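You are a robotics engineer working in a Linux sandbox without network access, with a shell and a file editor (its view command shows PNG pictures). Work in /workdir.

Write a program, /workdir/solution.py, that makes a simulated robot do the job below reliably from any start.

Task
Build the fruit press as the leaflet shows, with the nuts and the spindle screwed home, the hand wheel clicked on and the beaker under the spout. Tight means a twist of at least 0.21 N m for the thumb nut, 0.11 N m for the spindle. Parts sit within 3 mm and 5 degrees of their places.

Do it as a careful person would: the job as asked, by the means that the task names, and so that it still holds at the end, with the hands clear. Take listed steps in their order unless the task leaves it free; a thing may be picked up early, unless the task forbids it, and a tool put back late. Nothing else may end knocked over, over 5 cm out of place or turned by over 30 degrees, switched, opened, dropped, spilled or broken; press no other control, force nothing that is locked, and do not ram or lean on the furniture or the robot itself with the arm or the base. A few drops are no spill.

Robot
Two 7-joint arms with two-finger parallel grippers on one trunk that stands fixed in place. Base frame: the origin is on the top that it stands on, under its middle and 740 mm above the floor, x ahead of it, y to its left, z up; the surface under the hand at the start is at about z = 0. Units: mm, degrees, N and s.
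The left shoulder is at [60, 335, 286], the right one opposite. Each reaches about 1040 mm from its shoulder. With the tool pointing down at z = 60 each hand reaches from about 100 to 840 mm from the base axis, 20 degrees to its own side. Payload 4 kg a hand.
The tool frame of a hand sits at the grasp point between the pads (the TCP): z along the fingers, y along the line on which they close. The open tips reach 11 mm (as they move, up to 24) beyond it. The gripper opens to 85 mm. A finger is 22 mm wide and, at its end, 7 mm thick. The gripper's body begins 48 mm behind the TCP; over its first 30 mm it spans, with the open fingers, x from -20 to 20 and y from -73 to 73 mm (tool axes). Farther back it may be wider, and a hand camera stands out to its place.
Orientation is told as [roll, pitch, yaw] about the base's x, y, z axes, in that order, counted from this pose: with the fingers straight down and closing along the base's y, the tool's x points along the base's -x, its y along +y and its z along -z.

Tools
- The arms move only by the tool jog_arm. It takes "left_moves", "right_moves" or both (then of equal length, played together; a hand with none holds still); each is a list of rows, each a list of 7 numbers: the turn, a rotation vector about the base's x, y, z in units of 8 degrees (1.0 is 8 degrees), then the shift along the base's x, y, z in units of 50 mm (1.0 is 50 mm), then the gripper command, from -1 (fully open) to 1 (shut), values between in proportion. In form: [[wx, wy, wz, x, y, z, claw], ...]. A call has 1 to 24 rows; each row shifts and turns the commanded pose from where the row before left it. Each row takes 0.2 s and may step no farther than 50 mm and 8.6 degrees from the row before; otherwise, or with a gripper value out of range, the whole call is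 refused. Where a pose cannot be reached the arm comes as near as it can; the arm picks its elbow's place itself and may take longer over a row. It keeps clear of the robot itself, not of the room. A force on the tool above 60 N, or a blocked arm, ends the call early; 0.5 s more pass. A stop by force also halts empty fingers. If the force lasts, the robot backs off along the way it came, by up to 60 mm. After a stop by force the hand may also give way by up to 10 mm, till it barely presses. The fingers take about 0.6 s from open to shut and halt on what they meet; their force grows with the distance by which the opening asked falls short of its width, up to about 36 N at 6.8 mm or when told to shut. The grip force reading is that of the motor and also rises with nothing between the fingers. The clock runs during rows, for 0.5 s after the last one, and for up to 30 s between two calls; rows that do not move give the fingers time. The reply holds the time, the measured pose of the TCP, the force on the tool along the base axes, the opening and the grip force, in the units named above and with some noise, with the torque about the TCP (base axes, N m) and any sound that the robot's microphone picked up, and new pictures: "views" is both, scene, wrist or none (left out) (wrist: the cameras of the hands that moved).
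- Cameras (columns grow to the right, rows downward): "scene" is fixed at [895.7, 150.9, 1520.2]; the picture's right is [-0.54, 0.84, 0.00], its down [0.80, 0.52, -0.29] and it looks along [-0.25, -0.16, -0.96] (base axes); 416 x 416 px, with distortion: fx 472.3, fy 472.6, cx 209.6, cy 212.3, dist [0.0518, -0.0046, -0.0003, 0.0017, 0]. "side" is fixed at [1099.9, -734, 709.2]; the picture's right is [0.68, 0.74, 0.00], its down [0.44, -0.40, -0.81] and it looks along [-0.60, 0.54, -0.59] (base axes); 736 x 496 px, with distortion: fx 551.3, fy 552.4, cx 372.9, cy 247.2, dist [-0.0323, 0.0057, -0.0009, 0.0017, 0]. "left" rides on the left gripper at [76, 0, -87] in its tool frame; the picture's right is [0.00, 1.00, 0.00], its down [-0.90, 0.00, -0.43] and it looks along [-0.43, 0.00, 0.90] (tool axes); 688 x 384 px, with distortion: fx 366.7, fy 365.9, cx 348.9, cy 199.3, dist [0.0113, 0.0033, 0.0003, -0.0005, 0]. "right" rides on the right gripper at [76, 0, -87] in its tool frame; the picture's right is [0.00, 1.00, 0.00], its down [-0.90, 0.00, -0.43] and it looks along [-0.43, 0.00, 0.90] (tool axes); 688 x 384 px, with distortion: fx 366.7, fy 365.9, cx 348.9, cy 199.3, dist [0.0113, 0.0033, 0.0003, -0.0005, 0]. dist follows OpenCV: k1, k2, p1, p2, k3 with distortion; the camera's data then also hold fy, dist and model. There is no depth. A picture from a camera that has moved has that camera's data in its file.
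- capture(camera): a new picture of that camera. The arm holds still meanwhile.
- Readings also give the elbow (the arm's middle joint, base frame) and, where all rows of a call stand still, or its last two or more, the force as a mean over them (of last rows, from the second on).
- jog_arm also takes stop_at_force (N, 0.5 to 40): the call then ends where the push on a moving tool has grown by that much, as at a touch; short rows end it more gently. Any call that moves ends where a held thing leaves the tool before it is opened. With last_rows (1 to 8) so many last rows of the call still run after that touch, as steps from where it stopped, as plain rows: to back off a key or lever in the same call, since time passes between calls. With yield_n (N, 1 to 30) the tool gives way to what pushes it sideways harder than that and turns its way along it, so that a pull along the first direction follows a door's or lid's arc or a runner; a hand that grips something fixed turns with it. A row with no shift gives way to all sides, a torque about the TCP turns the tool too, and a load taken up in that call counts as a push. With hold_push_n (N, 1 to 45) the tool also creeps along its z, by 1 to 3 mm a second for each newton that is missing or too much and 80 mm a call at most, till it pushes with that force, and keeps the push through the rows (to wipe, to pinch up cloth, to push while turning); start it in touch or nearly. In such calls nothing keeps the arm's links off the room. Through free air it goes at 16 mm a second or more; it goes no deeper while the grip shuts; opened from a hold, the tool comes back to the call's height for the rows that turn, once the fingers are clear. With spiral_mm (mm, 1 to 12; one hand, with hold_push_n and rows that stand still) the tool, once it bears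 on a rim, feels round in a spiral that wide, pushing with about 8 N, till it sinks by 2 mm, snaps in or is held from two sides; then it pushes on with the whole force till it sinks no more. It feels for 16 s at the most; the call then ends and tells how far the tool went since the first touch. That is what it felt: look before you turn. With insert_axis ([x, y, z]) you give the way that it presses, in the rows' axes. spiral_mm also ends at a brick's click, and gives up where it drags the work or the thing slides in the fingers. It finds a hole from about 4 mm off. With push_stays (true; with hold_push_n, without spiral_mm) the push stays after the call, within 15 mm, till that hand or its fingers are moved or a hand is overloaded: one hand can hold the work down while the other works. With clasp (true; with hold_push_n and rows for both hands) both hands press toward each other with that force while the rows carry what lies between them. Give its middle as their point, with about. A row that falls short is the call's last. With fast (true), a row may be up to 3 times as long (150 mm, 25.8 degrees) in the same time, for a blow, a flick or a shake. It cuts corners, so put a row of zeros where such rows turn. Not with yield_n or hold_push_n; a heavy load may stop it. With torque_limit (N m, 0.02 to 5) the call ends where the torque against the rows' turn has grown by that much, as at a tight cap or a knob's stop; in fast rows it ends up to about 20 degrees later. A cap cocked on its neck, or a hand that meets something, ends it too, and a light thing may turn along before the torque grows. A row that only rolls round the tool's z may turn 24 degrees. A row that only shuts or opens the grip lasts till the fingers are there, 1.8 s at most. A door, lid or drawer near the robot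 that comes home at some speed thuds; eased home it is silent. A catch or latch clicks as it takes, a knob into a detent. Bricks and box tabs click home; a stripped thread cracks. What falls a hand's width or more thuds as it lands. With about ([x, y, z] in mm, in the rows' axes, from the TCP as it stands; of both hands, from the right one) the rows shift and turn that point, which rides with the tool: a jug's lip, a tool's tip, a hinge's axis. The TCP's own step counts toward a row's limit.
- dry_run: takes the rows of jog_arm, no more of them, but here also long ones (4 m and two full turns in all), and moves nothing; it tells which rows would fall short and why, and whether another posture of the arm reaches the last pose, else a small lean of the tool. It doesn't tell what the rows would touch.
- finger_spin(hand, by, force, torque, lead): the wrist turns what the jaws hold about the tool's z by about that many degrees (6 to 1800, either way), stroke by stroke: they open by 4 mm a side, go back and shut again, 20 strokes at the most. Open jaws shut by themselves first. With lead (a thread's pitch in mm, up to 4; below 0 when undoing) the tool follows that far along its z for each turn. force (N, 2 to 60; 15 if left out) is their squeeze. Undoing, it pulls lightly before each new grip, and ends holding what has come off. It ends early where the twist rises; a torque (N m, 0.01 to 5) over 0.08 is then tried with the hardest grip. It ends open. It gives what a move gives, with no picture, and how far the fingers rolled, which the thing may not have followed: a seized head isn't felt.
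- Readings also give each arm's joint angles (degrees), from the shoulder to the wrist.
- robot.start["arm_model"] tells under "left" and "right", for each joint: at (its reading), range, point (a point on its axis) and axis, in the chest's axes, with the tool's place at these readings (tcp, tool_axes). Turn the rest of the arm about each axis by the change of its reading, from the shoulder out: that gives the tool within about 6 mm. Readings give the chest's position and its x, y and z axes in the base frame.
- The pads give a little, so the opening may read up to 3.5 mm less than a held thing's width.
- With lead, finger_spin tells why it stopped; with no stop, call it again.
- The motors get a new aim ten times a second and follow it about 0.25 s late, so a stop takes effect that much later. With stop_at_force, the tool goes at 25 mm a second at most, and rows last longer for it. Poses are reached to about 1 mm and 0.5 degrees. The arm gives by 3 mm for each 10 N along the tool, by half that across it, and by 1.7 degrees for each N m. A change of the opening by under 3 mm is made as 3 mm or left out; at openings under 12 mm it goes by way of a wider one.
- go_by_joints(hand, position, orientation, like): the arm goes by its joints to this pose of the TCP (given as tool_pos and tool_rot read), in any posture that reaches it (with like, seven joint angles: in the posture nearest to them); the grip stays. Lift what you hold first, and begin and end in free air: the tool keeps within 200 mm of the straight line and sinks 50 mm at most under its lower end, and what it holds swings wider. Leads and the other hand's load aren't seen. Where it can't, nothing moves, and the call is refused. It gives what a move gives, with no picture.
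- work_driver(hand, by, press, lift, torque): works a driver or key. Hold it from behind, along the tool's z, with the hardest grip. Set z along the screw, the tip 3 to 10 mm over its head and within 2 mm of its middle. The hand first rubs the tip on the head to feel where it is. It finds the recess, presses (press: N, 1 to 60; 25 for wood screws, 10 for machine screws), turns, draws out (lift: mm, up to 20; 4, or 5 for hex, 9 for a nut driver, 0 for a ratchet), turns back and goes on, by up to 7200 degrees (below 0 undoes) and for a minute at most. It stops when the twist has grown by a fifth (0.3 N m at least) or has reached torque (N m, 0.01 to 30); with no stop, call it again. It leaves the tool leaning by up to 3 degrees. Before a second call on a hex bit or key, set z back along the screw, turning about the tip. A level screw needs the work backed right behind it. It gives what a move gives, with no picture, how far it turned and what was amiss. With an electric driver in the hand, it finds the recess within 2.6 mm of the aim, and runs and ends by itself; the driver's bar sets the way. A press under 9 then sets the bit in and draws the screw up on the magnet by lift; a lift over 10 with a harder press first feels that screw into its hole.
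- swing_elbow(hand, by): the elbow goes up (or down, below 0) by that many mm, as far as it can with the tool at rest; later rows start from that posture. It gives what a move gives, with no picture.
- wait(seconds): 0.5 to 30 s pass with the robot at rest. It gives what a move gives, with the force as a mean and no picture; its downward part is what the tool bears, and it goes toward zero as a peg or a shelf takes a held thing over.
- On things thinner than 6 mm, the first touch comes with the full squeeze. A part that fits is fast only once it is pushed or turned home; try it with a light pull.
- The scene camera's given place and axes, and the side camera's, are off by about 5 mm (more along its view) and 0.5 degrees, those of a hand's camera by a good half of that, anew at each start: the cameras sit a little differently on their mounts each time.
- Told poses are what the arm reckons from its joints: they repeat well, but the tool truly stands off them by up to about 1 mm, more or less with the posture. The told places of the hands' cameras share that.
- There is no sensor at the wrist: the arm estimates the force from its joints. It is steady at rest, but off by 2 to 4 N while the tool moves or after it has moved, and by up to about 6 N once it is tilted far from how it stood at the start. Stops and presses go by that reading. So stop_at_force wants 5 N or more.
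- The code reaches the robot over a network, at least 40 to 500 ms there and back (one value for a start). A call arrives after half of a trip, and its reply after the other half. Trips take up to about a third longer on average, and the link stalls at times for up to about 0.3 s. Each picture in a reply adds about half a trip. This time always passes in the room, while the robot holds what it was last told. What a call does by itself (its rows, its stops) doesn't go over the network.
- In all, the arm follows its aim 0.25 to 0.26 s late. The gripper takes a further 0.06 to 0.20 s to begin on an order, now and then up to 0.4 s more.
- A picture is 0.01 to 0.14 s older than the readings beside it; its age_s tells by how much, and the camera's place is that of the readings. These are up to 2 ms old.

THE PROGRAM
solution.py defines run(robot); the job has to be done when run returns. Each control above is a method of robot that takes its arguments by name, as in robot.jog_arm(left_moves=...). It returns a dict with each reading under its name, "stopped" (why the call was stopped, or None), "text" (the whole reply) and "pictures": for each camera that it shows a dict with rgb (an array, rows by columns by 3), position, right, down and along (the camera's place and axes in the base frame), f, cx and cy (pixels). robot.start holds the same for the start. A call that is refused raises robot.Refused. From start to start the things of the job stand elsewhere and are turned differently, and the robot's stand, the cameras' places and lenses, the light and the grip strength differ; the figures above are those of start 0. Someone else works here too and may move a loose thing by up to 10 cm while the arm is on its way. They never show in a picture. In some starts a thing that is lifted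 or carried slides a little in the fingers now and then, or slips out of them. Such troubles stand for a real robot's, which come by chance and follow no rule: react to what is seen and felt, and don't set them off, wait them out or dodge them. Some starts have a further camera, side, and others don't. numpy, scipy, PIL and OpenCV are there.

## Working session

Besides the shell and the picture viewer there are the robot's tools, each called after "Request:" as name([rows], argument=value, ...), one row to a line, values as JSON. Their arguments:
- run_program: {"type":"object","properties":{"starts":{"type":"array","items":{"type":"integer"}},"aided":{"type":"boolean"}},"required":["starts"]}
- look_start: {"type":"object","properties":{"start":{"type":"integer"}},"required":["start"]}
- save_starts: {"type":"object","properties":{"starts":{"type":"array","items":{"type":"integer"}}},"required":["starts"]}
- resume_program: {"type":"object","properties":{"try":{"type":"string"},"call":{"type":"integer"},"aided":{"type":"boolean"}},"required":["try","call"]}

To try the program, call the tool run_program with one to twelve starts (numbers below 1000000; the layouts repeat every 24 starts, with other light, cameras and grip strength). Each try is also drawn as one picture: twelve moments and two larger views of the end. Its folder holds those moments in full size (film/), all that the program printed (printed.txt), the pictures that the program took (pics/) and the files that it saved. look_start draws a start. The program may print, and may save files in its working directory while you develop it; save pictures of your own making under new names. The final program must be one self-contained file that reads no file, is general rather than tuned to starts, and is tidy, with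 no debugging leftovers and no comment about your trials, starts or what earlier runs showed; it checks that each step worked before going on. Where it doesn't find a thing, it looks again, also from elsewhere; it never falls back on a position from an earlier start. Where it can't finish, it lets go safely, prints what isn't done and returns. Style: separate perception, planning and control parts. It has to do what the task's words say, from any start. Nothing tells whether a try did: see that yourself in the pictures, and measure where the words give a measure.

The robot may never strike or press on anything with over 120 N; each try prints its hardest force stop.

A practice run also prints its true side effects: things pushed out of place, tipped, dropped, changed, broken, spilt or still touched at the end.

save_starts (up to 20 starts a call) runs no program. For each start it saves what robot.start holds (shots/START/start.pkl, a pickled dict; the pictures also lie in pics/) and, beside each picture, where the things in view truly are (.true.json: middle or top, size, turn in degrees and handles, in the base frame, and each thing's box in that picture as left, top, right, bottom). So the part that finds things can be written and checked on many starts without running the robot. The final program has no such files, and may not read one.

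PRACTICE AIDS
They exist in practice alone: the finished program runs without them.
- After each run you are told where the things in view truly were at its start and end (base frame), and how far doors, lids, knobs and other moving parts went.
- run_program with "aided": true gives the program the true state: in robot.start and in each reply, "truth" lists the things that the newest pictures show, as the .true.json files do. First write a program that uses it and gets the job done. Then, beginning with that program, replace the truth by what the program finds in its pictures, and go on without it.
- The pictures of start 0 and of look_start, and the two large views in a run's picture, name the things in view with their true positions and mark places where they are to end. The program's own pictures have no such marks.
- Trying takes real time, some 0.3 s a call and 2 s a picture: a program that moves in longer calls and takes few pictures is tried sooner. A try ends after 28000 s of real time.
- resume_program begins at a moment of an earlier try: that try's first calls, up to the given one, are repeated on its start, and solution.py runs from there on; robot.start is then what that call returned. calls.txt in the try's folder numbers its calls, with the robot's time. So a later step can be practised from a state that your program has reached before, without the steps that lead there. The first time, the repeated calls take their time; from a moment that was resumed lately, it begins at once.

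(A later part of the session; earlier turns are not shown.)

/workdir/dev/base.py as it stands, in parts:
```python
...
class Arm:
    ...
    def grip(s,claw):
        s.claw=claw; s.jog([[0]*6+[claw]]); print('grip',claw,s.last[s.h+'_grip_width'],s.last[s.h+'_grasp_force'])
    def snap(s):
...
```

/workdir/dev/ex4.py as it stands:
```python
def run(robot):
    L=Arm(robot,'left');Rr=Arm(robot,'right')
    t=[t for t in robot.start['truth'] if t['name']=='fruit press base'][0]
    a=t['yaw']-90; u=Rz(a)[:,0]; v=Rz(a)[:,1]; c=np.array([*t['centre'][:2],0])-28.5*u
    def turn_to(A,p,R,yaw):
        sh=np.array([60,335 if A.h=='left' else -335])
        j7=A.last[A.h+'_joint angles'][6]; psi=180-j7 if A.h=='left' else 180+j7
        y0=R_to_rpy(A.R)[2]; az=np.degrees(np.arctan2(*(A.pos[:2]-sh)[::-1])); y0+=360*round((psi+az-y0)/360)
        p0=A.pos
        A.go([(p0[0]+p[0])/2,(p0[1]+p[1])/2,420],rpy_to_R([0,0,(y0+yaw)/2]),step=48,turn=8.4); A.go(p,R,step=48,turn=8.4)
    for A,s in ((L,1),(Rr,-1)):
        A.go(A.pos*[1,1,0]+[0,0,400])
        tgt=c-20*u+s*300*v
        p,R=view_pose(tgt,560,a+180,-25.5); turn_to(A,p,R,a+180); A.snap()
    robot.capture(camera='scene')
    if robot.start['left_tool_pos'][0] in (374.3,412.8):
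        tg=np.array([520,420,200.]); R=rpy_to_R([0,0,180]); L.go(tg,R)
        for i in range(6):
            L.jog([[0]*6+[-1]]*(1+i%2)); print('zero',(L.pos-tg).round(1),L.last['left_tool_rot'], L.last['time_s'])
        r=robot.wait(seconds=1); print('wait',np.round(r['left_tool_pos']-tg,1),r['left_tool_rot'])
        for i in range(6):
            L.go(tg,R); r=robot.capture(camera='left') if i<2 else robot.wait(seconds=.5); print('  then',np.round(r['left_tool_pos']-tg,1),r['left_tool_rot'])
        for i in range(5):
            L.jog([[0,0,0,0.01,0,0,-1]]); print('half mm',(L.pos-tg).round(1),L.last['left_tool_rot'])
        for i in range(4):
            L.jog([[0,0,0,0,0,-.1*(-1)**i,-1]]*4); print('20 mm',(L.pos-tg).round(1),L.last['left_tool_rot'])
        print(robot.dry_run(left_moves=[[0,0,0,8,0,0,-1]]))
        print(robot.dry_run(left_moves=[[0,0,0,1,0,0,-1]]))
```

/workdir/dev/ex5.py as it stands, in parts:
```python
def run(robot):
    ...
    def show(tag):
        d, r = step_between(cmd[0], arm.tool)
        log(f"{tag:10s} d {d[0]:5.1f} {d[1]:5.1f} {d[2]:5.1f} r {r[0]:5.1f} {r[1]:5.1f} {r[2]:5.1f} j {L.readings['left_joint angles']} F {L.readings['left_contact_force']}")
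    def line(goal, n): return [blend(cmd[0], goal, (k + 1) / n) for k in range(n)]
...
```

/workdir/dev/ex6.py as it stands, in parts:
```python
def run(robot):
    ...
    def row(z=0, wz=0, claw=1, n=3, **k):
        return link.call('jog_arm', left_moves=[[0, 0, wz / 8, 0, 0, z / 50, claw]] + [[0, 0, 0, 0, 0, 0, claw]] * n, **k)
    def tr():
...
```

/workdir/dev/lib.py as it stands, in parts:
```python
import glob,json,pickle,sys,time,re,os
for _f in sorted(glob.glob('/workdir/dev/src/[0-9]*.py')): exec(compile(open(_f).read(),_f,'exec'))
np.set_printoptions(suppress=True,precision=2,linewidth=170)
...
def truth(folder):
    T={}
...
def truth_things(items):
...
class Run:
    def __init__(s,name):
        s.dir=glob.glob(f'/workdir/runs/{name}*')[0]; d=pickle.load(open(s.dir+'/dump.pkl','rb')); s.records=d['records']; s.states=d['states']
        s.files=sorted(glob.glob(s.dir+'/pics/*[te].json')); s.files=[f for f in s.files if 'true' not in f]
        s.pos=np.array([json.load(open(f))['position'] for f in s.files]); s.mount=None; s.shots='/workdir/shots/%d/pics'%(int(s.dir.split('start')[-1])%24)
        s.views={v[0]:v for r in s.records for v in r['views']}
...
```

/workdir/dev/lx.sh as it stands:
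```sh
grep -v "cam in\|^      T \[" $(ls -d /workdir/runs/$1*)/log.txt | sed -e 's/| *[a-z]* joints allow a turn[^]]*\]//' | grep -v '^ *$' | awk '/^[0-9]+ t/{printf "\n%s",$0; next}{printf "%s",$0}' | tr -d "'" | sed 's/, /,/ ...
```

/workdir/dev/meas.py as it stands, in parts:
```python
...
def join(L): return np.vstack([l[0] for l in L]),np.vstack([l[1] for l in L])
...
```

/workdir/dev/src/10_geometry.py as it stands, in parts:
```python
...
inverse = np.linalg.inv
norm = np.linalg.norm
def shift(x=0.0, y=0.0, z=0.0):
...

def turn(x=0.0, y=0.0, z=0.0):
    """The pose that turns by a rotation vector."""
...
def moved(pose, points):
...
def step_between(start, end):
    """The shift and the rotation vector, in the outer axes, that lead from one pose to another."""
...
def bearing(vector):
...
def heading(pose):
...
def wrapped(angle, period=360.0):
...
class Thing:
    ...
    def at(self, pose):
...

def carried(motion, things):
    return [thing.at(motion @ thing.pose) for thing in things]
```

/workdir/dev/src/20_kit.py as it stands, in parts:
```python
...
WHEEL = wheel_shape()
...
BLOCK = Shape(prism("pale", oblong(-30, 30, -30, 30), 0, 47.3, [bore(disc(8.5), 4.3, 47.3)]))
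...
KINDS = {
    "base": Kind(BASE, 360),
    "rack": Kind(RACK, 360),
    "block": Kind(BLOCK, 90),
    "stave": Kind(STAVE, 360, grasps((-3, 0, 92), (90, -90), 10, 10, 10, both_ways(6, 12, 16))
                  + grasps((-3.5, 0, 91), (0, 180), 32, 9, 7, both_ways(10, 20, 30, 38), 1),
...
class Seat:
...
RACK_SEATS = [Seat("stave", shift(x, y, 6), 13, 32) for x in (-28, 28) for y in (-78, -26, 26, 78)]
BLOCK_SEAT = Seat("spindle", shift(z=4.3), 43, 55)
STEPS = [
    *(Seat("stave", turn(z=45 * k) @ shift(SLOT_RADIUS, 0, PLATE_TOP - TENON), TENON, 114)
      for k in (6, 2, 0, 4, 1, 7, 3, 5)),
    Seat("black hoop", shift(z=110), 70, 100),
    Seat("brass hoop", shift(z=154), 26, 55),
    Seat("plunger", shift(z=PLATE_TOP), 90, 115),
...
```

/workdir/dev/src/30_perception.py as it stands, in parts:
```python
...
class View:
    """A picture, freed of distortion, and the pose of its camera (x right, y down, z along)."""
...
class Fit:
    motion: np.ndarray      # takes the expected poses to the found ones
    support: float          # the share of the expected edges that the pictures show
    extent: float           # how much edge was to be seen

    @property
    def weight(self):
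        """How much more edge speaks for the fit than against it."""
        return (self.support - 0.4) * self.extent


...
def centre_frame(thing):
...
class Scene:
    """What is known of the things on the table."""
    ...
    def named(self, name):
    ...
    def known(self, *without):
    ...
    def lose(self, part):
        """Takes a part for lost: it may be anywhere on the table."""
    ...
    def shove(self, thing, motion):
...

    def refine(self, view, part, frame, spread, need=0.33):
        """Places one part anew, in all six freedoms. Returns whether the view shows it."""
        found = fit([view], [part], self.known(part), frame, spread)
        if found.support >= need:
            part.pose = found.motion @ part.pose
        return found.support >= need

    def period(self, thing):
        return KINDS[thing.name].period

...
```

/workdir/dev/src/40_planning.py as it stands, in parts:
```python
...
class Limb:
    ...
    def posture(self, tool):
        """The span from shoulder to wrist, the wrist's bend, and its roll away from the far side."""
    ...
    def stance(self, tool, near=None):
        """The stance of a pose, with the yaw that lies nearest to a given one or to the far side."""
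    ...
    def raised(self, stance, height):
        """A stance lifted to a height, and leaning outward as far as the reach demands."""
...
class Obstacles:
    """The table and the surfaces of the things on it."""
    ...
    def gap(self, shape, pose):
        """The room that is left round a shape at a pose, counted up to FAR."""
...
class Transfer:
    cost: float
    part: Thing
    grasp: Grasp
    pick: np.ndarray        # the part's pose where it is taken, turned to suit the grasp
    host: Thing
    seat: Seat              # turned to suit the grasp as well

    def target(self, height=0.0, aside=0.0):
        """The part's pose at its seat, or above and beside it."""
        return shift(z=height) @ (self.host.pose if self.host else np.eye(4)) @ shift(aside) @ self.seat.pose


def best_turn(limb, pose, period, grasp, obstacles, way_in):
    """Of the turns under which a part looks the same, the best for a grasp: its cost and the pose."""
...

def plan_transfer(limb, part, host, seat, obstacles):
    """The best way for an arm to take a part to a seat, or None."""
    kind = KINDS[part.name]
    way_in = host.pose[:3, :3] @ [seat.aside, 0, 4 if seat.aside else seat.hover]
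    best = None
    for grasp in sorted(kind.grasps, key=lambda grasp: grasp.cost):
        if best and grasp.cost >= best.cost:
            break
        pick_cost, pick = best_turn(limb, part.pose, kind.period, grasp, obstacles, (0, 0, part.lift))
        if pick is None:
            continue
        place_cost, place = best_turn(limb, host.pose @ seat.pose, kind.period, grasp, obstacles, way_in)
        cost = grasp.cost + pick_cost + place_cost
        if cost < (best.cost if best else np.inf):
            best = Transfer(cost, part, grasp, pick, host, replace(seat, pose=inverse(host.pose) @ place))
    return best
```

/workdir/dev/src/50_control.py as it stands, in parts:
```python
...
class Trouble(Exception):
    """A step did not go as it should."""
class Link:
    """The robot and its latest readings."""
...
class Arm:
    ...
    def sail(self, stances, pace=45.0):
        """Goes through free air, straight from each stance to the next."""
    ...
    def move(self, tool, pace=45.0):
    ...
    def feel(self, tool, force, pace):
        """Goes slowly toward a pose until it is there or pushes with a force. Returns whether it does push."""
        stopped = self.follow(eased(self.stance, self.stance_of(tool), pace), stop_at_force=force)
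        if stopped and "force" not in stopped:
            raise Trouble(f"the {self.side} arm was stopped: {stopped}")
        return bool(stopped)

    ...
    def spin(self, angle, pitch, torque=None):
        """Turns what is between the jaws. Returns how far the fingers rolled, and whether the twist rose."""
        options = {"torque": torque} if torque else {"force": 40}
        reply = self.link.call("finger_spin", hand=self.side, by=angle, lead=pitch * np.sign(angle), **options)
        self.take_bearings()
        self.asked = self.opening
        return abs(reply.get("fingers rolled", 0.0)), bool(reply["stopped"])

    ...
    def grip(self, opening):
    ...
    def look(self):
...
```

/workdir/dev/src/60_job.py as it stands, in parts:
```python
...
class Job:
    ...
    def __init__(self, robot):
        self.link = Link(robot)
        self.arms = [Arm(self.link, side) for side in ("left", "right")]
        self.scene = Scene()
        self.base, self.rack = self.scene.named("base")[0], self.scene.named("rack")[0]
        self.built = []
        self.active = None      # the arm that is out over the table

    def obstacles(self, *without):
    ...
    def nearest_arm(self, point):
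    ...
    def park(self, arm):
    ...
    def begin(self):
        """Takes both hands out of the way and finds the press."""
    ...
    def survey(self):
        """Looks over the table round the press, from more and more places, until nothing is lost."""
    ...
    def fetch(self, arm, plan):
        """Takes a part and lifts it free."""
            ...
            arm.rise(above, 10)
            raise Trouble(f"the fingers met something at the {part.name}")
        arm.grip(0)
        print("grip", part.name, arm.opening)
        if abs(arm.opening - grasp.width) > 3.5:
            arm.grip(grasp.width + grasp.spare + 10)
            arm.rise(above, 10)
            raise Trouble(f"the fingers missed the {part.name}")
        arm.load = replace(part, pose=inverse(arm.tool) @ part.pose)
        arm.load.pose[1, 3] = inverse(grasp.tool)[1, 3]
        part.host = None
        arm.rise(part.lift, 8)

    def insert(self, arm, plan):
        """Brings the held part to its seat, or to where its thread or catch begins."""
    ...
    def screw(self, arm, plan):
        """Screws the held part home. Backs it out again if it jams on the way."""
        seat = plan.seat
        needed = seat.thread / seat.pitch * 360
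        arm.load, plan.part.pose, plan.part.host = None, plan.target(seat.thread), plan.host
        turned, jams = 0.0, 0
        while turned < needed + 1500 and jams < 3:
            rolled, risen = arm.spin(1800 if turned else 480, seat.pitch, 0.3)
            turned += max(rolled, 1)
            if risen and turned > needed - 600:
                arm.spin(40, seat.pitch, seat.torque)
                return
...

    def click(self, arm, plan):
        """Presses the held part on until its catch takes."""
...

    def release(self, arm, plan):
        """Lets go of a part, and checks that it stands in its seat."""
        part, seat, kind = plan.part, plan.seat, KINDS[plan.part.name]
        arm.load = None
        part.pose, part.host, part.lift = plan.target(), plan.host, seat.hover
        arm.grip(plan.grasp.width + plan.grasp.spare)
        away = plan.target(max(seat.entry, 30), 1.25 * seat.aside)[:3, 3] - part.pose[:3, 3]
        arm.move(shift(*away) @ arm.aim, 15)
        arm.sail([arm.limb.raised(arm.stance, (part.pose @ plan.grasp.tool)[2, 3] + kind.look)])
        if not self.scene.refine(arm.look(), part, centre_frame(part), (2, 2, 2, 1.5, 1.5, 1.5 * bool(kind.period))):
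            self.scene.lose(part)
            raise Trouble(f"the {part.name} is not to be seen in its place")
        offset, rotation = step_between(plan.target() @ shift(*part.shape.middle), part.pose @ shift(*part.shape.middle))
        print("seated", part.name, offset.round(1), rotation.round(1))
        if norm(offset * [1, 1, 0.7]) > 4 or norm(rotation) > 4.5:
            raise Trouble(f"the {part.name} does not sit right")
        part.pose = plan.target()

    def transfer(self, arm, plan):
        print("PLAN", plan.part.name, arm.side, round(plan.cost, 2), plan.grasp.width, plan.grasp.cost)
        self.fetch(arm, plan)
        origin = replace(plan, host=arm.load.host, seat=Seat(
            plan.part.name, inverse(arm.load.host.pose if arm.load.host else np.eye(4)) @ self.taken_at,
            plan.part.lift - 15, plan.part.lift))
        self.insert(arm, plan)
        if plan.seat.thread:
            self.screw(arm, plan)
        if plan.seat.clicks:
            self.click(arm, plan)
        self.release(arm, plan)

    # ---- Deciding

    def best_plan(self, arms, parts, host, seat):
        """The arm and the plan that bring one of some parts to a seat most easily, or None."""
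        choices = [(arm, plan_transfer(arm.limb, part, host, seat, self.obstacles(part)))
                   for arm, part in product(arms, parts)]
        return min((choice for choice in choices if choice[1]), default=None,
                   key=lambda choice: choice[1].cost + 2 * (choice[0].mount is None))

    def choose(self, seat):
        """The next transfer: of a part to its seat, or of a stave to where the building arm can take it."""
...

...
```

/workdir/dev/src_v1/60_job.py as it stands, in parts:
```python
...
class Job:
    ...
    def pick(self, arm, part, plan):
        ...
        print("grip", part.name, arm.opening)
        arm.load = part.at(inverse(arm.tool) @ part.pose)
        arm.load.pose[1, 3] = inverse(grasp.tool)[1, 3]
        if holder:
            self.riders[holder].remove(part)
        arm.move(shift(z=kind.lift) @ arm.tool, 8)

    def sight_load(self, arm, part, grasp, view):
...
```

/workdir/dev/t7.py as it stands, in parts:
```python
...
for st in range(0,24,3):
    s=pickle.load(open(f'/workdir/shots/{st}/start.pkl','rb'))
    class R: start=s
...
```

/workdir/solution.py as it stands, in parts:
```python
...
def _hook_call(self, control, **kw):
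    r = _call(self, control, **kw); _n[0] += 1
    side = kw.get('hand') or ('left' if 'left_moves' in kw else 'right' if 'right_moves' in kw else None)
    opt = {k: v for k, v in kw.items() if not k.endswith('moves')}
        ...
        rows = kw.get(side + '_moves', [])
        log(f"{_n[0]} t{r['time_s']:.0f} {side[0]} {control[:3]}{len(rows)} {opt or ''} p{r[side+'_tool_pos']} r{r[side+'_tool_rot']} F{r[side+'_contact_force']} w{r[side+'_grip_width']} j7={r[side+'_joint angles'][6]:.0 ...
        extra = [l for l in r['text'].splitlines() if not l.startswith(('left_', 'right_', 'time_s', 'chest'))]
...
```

```bash
cd /workdir/dev; python3 - <<'EOF'
def sub(fn, a, b, n=1):
    s=open(fn).read(); assert s.count(a)>=1,(fn,a); open(fn,'w').write(s.replace(a,b,n))
def cut(fn, a, b, new):
    s=open(fn).read(); i=s.index(a); j=s.index(b,i) if b else len(s); open(fn,'w').write(s[:i]+new+s[j:])
g='src/10_geometry.py'
sub(g,'''def carried(motion, things):''','''def frame_of(host):
    return host.pose if host else np.eye(4)


def carried(motion, things):''')
p='src/40_planning.py'
sub(p,'(self.host.pose if self.host else np.eye(4))','frame_of(self.host)')
sub(p,'''    pick: np.ndarray        # the part's pose where it is taken, turned to suit the grasp
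    host: Thing
    seat: Seat              # turned to suit the grasp as well
''','''    host: Thing
    seat: Seat              # turned to suit the grasp
    pick: np.ndarray = None     # the part's pose where it is taken, turned likewise
''')
cut(p,'def plan_transfer',None,'''def plan_placing(limb, part, grasp, host, seat, obstacles):
    """How an arm puts a part, held in some way, into a seat; None if it cannot."""
    frame = frame_of(host)
    way_in = frame[:3, :3] @ [seat.aside, 0, 4 if seat.aside else seat.hover]
    cost, place = best_turn(limb, frame @ seat.pose, KINDS[part.name].period, grasp, obstacles, way_in)
    return None if place is None else Transfer(cost, part, grasp, host, replace(seat, pose=inverse(frame) @ place))


def plan_transfer(limb, part, host, seat, obstacles):
    """The best way for an arm to take a part to a seat, or None."""
    kind = KINDS[part.name]
    best = None
    for grasp in sorted(kind.grasps, key=lambda grasp: grasp.cost):
        if best and grasp.cost >= best.cost:
            break
        cost, pick = best_turn(limb, part.pose, kind.period, grasp, obstacles, (0, 0, part.lift))
        plan = None if pick is None else plan_placing(limb, part, grasp, host, seat, obstacles)
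        if plan and (not best or plan.cost + cost + grasp.cost < best.cost):
            best = replace(plan, cost=plan.cost + cost + grasp.cost, pick=pick)
    return best
''')
p='src/30_perception.py'
cut(p,'    def refine(','    def period','''    def refine(self, view, part, frame, spread, need=0.33, starts=(np.eye(4),)):
        """Places one part anew, in all six freedoms. Returns whether the view shows it."""
        fits = [fit([view], carried(start, [part]), self.known(part), start @ frame, spread) for start in starts]
        found, start = max(zip(fits, starts), key=lambda pair: pair[0].weight)
        if found.support >= need:
            part.pose = found.motion @ start @ part.pose
        return found.support >= need

''')
j='src/60_job.py'
sub(j,'''        self.base, self.rack = self.scene.named("base")[0], self.scene.named("rack")[0]
        self.built = []
        self.active = None      # the arm that is out over the table
''','''        self.base, self.rack, self.block = (self.scene.named(name)[0] for name in ("base", "rack", "block"))
        self.built = []
        self.spots = []         # the places on the table from which parts have been taken
        self.active = None      # the arm that is out over the table
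        self.carrying = None    # the transfer whose part has been taken and not yet been seen in its seat
''')
sub(j,'''        arm.load = replace(part, pose=inverse(arm.tool) @ part.pose)
        arm.load.pose[1, 3] = inverse(grasp.tool)[1, 3]
        part.host = None
''','''        arm.load = part.at(inverse(arm.tool) @ part.pose)
        arm.load.pose[1, 3] = inverse(grasp.tool)[1, 3]
        if not part.host:
            self.spots.append(shift(*part.middle[:2]) @ turn(z=heading(part.pose)))
        part.host, self.carrying = None, plan
''')
sub(j,'''        arm.load, plan.part.pose, plan.part.host = None, plan.target(seat.thread), plan.host
''','''        arm.load = None
''')
cut(j,'    def release(','    # ---- Deciding','''    def release(self, arm, plan):
        arm.load = None
        arm.grip(plan.grasp.width + plan.grasp.spare)
        away = plan.target(max(plan.seat.entry, 30), 1.25 * plan.seat.aside)[:3, 3] - plan.target()[:3, 3]
        arm.move(shift(*away) @ arm.aim, 15)

    def confirm(self, arm, plan):
        """Looks whether a part stands in its seat, or where near it."""
        part, seat, kind = plan.part, plan.seat, KINDS[plan.part.name]
        self.carrying = None
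        part.pose, part.host, part.lift = plan.target(), plan.host, seat.hover
        arm.sail([arm.limb.raised(arm.stance, (part.pose @ plan.grasp.tool)[2, 3] + kind.look)])
        view, spin = arm.look(), 1.5 * bool(kind.period)
        starts = [shift(z=height) for height in np.arange(0, seat.entry + 8, 12)]
        if not (self.scene.refine(view, part, centre_frame(part), (2, 2, 2, 1.5, 1.5, spin), 0.5)
                or self.scene.refine(view, part, centre_frame(part), (4, 4, 4, 4, 4, 3 * spin), 0.35, starts)):
            self.scene.lose(part)
            raise Trouble(f"the {part.name} is not to be seen in its place")
        middle = shift(*part.shape.middle)
        offset, rotation = step_between(plan.target() @ middle, part.pose @ middle)
        print("seated", part.name, offset.round(1), rotation.round(1))
        if norm(offset * [1, 1, 0.7]) > 4 or norm(rotation) > 4.5:
            raise Trouble(f"the {part.name} does not sit right")
        part.pose = plan.target()

    def deliver(self, arm, plan):
        self.carrying = plan
        self.insert(arm, plan)
        if plan.seat.thread:
            self.screw(arm, plan)
        if plan.seat.clicks:
            self.click(arm, plan)
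        self.release(arm, plan)
        self.confirm(arm, plan)
        if plan.host is self.base:
            self.built.append(plan.part)

''')
cut(j,'    def choose(',None,'''    def spare_seats(self, part):
        """The free places where a part can wait, each as a host and a seat."""
        places = {"stave": [(self.rack, seat) for seat in RACK_SEATS], "spindle": [(self.block, BLOCK_SEAT)]}.get(
            part.name, [(None, Seat(part.name, spot, 0, 30)) for spot in self.spots])
        return [(host, seat) for host, seat in places
                if self.obstacles(part, host).gap(part.shape, frame_of(host) @ seat.pose) > 12]

    def choose(self, seat):
        """The next transfer: of a part to its seat, or to a place from where it can be taken there."""
        builder = self.nearest_arm(self.base.middle)
        self.calibrate(builder)
        arms = [builder] if seat.name == "stave" else self.arms
        parts = [part for part in self.scene.known(*self.built) if part.name == seat.name]
        parts.sort(key=lambda part: (part.host is not self.base, -norm(part.middle - builder.limb.shoulder)))
        for part in parts:
            choice = self.best_plan(arms, [part], self.base, seat)
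            if choice:
                return choice
        for part in parts:
            for host, spare in sorted(self.spare_seats(part), key=lambda place: norm(
                    (frame_of(place[0]) @ place[1].pose)[:3, 3] - builder.limb.shoulder)):
                waiting = replace(part, pose=frame_of(host) @ spare.pose, lift=spare.hover)
                if any(plan_transfer(arm.limb, waiting, self.base, seat, self.obstacles(part)) for arm in arms):
                    choice = self.best_plan(self.arms, [part], host, spare)
                    if choice:
                        return choice
        raise Trouble(f"no arm can take the {seat.name} to its place")

    def empty_hand(self):
        """After a trouble: puts down a part that is still held, or looks for one that is not."""
        arm, plan = self.active, self.carrying
        if arm.load and arm.opening > plan.grasp.width - 4:
            plans = [plan_placing(arm.limb, plan.part, plan.grasp, host, seat, self.obstacles(plan.part))
                     for host, seat in self.spare_seats(plan.part) if not (host and host.lost)]
            if not any(plans):
                raise Trouble(f"there is no place to put the {plan.part.name} down")
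            self.deliver(arm, min(filter(None, plans), key=lambda plan: plan.cost))
        elif norm((arm.tool @ inverse(plan.grasp.tool) - plan.target())[:2, 3]) < 25:
            self.release(arm, plan)
            self.confirm(arm, plan)
            if plan.host is self.base and not (plan.seat.thread or plan.seat.clicks):
                self.built.append(plan.part)
        else:
            arm.load = self.carrying = None
            self.scene.lose(plan.part)

    def install(self, seat):
        """Does one step of the leaflet, trying again after a trouble."""
        count = len(self.built)
        for _ in range(self.ATTEMPTS):
            try:
                if self.carrying:
                    self.empty_hand()
                if len(self.built) == count:
                    if self.scene.lost():
                        self.survey()
                    arm, plan = self.choose(seat)
                    self.calibrate(arm)
                    print("PLAN", plan.part.name, arm.side, round(plan.cost, 2), plan.grasp.width, plan.grasp.cost)
                    self.fetch(arm, plan)
                    self.deliver(arm, plan)
                if len(self.built) > count:
                    return
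            except Trouble as trouble:
                print(f"Trying again, as {trouble}.")
        raise Trouble(f"the {seat.name} could not be put in its place")

    def run(self):
        if not self.built:
            self.begin()
        for seat in STEPS[len(self.built):]:
            self.install(seat)
        self.park(self.active)


def run(robot):
    Job(robot).run()
''')
EOF
cat > hooks.py <<'EOF'
# ---- development hooks
import pickle, base64, traceback, time as _time
np.set_printoptions(suppress=True, precision=1, linewidth=200)
RESUME = None
STOP_AFTER = 99
_log = open('log.txt', 'w'); _n = [0]; _records = []; _print = print; _truth = {}; _last = {}
def log(*a):
    _print(*a, file=_log); _log.flush()
def print(*a):
    log('##', *a)
    if str(a[0]).startswith(('Trying', 'Not', 'The')): _print(_n[0], *a)
def _note_truth(r):
    T = r.get('truth') or []
    _truth[_n[0]] = T
    for t in T:
        key = (t['name'], tuple(t['centre']), t.get('yaw'), t.get('tilt'))
        if not any(k[0] == key[0] and np.abs(np.subtract(k[1], key[1])).max() <= 1 and abs((k[3] or 0) - (key[3] or 0)) <= 1 and abs(k[2] - key[2]) <= 2 for k in _last):
            if _n[0]: log('   TRUE', t['name'], t['centre'], 'yaw', t.get('yaw'), 'tilt', t.get('tilt'))
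            _last[key] = 1
_call = Link.call
def _hook_call(self, control, **kw):
    r = _call(self, control, **kw); _n[0] += 1
    side = kw.get('hand') or ('left' if 'left_moves' in kw else 'right' if 'right_moves' in kw else None)
    opt = {k: v for k, v in kw.items() if not k.endswith('moves') and k != 'hand'}
    if side:
        rows = kw.get(side + '_moves', [])
        extra = [l for l in r['text'].splitlines() if not l.startswith(('left_', 'right_', 'time_s', 'chest', 'truth', 'stopped')) and 'joints allow' not in l]
        stop = (r['stopped'] or '').split(';')[0].replace('the force on the tool changed by as much as was asked', 'force').replace('stopped in row ', 'STOP').replace(f' ({side} hand)', '')
        log(f"{_n[0]} t{r['time_s']:.0f} {side[0]} {control[:3]}{len(rows)} {opt or ''} p{r[side+'_tool_pos']} r{r[side+'_tool_rot']} F{r[side+'_contact_force']} w{r[side+'_grip_width']} j7={r[side+'_joint angles'][6]:.0f}", stop, ' | '.join(extra)[:300])
    else: log(_n[0], control, opt)
    if r.get('pictures'): _note_truth(r)
    return r
Link.call = _hook_call
_vinit = View.__init__
def _hook_view(self, picture, *a, **k):
    _vinit(self, picture, *a, **k); self.number = _n[0]
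View.__init__ = _hook_view
_names = {id(v): k for k, v in list(globals().items()) if isinstance(v, Shape)}
def _pack(t): return (t.name, _names.get(id(t.shape)), t.pose.copy())
_fit = fit
def fit(views, things, others, frame, spread, *a, **k):
    r = _fit(views, things, others, frame, spread, *a, **k)
    d = inverse(frame) @ r.motion @ frame
    rv = Rotation.from_matrix(d[:3, :3]).as_rotvec(degrees=True)
    P = r.motion @ things[0].pose
    log(f"   fit#{len(_records)} v{views[0].number} {things[0].name}x{len(things)} sup {r.support:.2f} ext {r.extent:.0f} d{d[:3,3]} {rv} -> {P[:3,3]} {heading(P):.1f} mid{moved(P, things[0].shape.middle)}")
    _records.append(dict(views=[(v.number, v.told, v.pose, None if v.hand is None else (v.hand.pose, 2 * v.hand.shape.solids[-3].rings[0, 0, 1])) for v in views],
                         things=[_pack(t) for t in things], others=[_pack(t) for t in others], frame=frame, spread=spread, motion=r.motion.copy(), support=r.support))
    return r
_cal = calibrate
def calibrate(*a):
    r = _cal(*a)
    if r: log('   MOUNT', np.round(r[0][:3, 3], 2).tolist(), np.round(Rotation.from_matrix(r[0][:3, :3]).as_rotvec(degrees=True), 2).tolist(), np.round(r[1][:2, 3], 2).tolist())
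    return r
def _state(job):
    T = job.scene.things; ix = {t: i for i, t in enumerate(T)}; c = job.carrying
    return dict(things=[(t.name, t.pose.copy(), ix.get(t.host), t.lift, t.lost) for t in T], built=[ix[t] for t in job.built], spots=list(job.spots),
                active=job.arms.index(job.active) if job.active else None,
                arms=[(a.mount, a.asked, a.yaw, a.aim.copy(), None if a.load is None else a.load.pose.copy()) for a in job.arms],
                carrying=c and (ix[c.part], c.grasp.tool, c.grasp.point, c.grasp.width, c.grasp.spare, ix.get(c.host), dict(vars(c.seat))))
def _restore(job, s):
    T = job.scene.things
    for t, (n, p, h, l, lost) in zip(T, s['things']): t.pose, t.host, t.lift, t.lost = p, None if h is None else T[h], l, lost
    job.built = [T[i] for i in s['built']]; job.spots = s['spots']
    job.active = None if s['active'] is None else job.arms[s['active']]
    c = s['carrying']
    if c:
        g = min(KINDS[T[c[0]].name].grasps, key=lambda g: np.abs(g.tool - c[1]).sum())
        job.carrying = Transfer(0, T[c[0]], g, None if c[5] is None else T[c[5]], Seat(**{k: v for k, v in c[6].items() if k in Seat.__dataclass_fields__}))
    for a, (m, k, y, aim, load) in zip(job.arms, s['arms']):
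        a.mount, a.asked, a.yaw, a.aim = m, k, y, aim
        if load is not None: a.load = job.carrying.part.at(load)
_states = {}; _job = []
def _save(): pickle.dump(dict(records=_records, states=_states, truth=_truth), open('dump.pkl', 'wb'))
def _mark(name):
    f = getattr(Job, name)
    def g(self, *a):
        _states.setdefault(_n[0], _state(self)); _save()
        log(f'==== {name} step {len(self.built)} {getattr(a[0], "name", "") if a else ""} at call {_n[0]}')
        if name == 'install' and len(self.built) >= STOP_AFTER: raise SystemExit
        return f(self, *a)
    setattr(Job, name, g)
for _k in ('install', 'empty_hand', 'survey'): _mark(_k)
def run(robot):
    job = Job(robot); t = _time.time(); _note_truth(robot.start)
    log('wall', _time.strftime('%H:%M:%S'), 'cameras', list(robot.start.get('pictures', {})))
    if RESUME:
        _n[0] = RESUME[0]; _restore(job, pickle.loads(base64.b64decode(RESUME[1]))); Job.begin = lambda self: None
    try: job.run()
    except SystemExit: pass
    except Exception: log(traceback.format_exc()); _print(traceback.format_exc()[-300:])
    _print('built', len(job.built), 'calls', _n[0], 'real', round(_time.time() - t), 'cpu', round(_time.process_time()))
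    log('wall', _time.strftime('%H:%M:%S'))
    _save()
EOF
cat > lg.sh <<'EOF'
#!/bin/bash
# lg.sh RUN from to : log lines between calls
f=$(ls -d /workdir/runs/$1* | head -1)/log.txt
awk -v a=$2 -v b=$3 '/^[0-9]+ /{n=$1} n>=a&&n<=b' $f | tr -d "'" | sed 's/, /,/g; s/  */ /g; s/\[ /[/g; s/{views: wrist}/LOOK/; s/stop_at_force: /f/' | cut -c1-${4:-200}
EOF
cat > fake.py <<'EOF'
"""kinematic stand-in for the robot: checks the planning with true poses, no pictures"""
from lib import *
import lib
class Fake:
    class Refused(Exception): pass
    def __init__(s,st):
        s.start=pickle.load(open(f'/workdir/shots/{st}/start.pkl','rb')); s.r=dict(s.start); s.t=0; s.calls=0; s.job=None; s.worst=[0,0,0]; s.r['text']='heard: snap'
    def jog_arm(s,left_moves=None,right_moves=None,**k):
        side='left' if left_moves else 'right'; rows=left_moves or right_moves; arm=s.job.arms[side=='right']; T=arm.tool; roll=-arm.sign*s.r[side+'_joint angles'][6]
        assert 1<=len(rows)<=24; stop=None; c=s.job.carrying
        for r in rows:
            r=np.array(r); assert norm(r[:3])*8<=8.6 and norm(r[3:6])<=1
            p=T[:3,3]+r[3:6]*50; T=turn(*r[:3]*8)@T; T[:3,3]=p
            if 'stop_at_force' in k and arm.load:
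                d=(T@arm.load.pose)[2,3]-c.target(c.seat.thread)[2,3]
                if d<0: T[2,3]-=d; stop='force'; break
            sp,b,_=arm.limb.posture(T); roll=roll+wrapped(arm.limb.stance(T)[5]-bearing(moved(T,[0,0,-309.5])-arm.limb.shoulder)-roll)
            if s.calls>8: s.worst=np.maximum(s.worst,[sp,b,abs(roll)])
        s.r[side+'_tool_pos']=list(T[:3,3]); s.r[side+'_tool_rot']=list(Rotation.from_matrix((T@turn(y=180))[:3,:3]).as_euler('xyz',degrees=True))
        s.r[side+'_joint angles']=[0]*6+[-arm.sign*roll]; s.r[side+'_grip_width']=max((1-rows[-1][6])*42.5,s.width if arm.asked<1 else 0)
        s.t+=.2*len(rows)+.8; s.calls+=1; s.r['stopped']=stop; return s.r
    def finger_spin(s,by,**k): return {**s.r,'fingers rolled':by,'stopped':'twist' if by>500 else None}
    def capture(s,**k): return dict(s.r,pictures=s.start['pictures'])
def setup(st):
    R=Fake(st); job=R.job=Job(R); T=truth_things(truth(f'/workdir/shots/{st}/pics')); R.width=10
    B=[t for t in T if t.name=='base'][0].pose
    for n,sh,guess in(('wheel',WHEEL,(100,350)),('block',BLOCK,(-20,355))):
        for k in range(40):
            P=B@shift(guess[0]-8*k,guess[1]+3*k)
            if Obstacles(T).gap(sh,P)>20: break
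        T.append(Thing(n,sh,P))
    for t in job.scene.things:
        if not t.host:
            m=next(x for x in T if x.name==t.name); T.remove(m); job.scene.shove(t,m.pose); t.lost=False
    Arm.look=lambda a:type('V',(),dict(hand=Thing('h',None,a.tool),doubt=0))
    lib.fit=lambda *a:Fit(np.eye(4),1,100); Scene.find=lambda *a:None; Scene.track=lambda *a:True; Scene.refine=lambda *a:True
    return R,job
def trial(st):
    R,job=setup(st); out=[]
    lib.calibrate=lambda v,t,o:(out.append('cal%d:%s'%(len(v),t.name[:5])),(np.eye(4),t.pose))[1]
    lib.print=lambda *a:out.append('%s%s%s%d'%(a[1][:2],a[2][0].upper(),'e' if a[4]==32 and a[1]!='beam' else '',round((a[5]-(a[4]==32 and a[1]!='beam'))*15))) if a[0]=='PLAN' else out.append(a[0]) if a[0].startswith(('Try','Not')) else None
    rs=Job.fetch
    def pk(self,arm,plan): R.width=plan.grasp.width; return rs(self,arm,plan)
    Job.fetch=pk; t=time.time()
    try: job.run()
    except Trouble as e: out.append('TROUBLE %s'%e)
    Job.fetch=rs
    print(st,' '.join(out).replace(' .','.'),'| calls',R.calls,'t',round(R.t),np.round(R.worst),'cpu',round(time.time()-t),flush=True)
if __name__=='__main__':
    for st in sys.argv[1:]: trial(int(st))
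EOF
sed -i 's/^for _f in sorted/import builtins\nfor _f in sorted/' lib.py
(python3 fake.py 3 0 1 2 4 5 > /workdir/tmp/f1.txt 2>&1 &) ; python3 fake.py 21 6 7 8 9 10 2>&1 | tail; cat /workdir/tmp/f1.txt
```

```text
21 cal5:base stLe30 stLe20 stLe20 stLe20 stL12 stL12 stL6 stL0 blL6 brL6 plL0 beL0 nuL0 nuL0 spL0 whL0 beL17 | calls 226 t 531 [717. 108. 147.] cpu 14
6 cal5:base stLe20 stLe20 stLe10 stL16 stL12 stL12 stL0 stL0 blL6 brL6 plL0 beL8 nuL0 nuL0 spL0 whL0 beL17 | calls 224 t 525 [718. 103. 129.] cpu 16
7 cal5:base stLe30 stLe20 stLe20 stL16 stL6 stL12 stL6 stL0 blL6 brL6 plL0 beL0 nuL0 nuL0 spL0 whL0 beL17 | calls 225 t 523 [721. 107. 128.] cpu 11
8 cal5:base stLe38 stLe30 stLe30 stL16 stL12 stL12 stL12 stL0 blL6 brL6 plL0 beL0 nuL0 nuL0 spL0 whL0 beL17 | calls 224 t 528 [718. 105. 129.] cpu 13
9 cal5:base stLe30 stLe30 stLe20 stLe20 stL16 stL12 stL6 stLe10 stL6 blL6 brL6 plL10 beL8 nuL0 nuL0 spL0 whL0 beL21 | calls 236 t 552 [718. 108. 148.] cpu 12
10 cal5:base stLe30 stLe20 stLe20 stL16 stL6 stL12 stL6 stL0 blL6 brL6 plL0 beL8 nuL0 nuL0 spL0 whL0 beL17 | calls 221 t 515 [722. 106. 128.] cpu 10
3 cal5:black stLe30 stLe20 stLe20 stL16 stL12 stL12 stL0 stLe10 stL0 blL6 brL6 plL0 beL16 nuL0 nuL0 spL0 whL0 beL17 | calls 237 t 549 [726. 104. 133.] cpu 15
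0 cal5:base stRe10 stRe0 stR0 stR0 stR0 stR0 stR0 stR0 blR6 brR6 plR0 beR0 nuR0 nuR0 spR0 whR0 beR17 | calls 225 t 517 [716. 110. 127.] cpu 13
1 cal5:base stLe30 stLe20 stL16 stL16 stL12 stL12 stL6 stL0 blL6 brL6 plL0 beL0 nuL0 nuL0 spL0 whL0 beL17 | calls 223 t 522 [719. 108. 129.] cpu 15
2 cal5:base stLe30 stLe20 stLe20 stLe20 stL16 stL12 stLe20 stL6 stLe20 stL6 blL6 brL6 plL0 beL8 nuL0 nuL0 spL0 whL0 beL17 | calls 246 t 572 [721. 109. 149.] cpu 12
4 cal5:base stLe38 stLe30 stLe20 stL16 stL12 stL12 stL6 stL0 blL6 brL6 plL0 beL8 nuL0 nuL0 spL0 whL0 beL17 | calls 225 t 531 [722. 105. 129.] cpu 14
```

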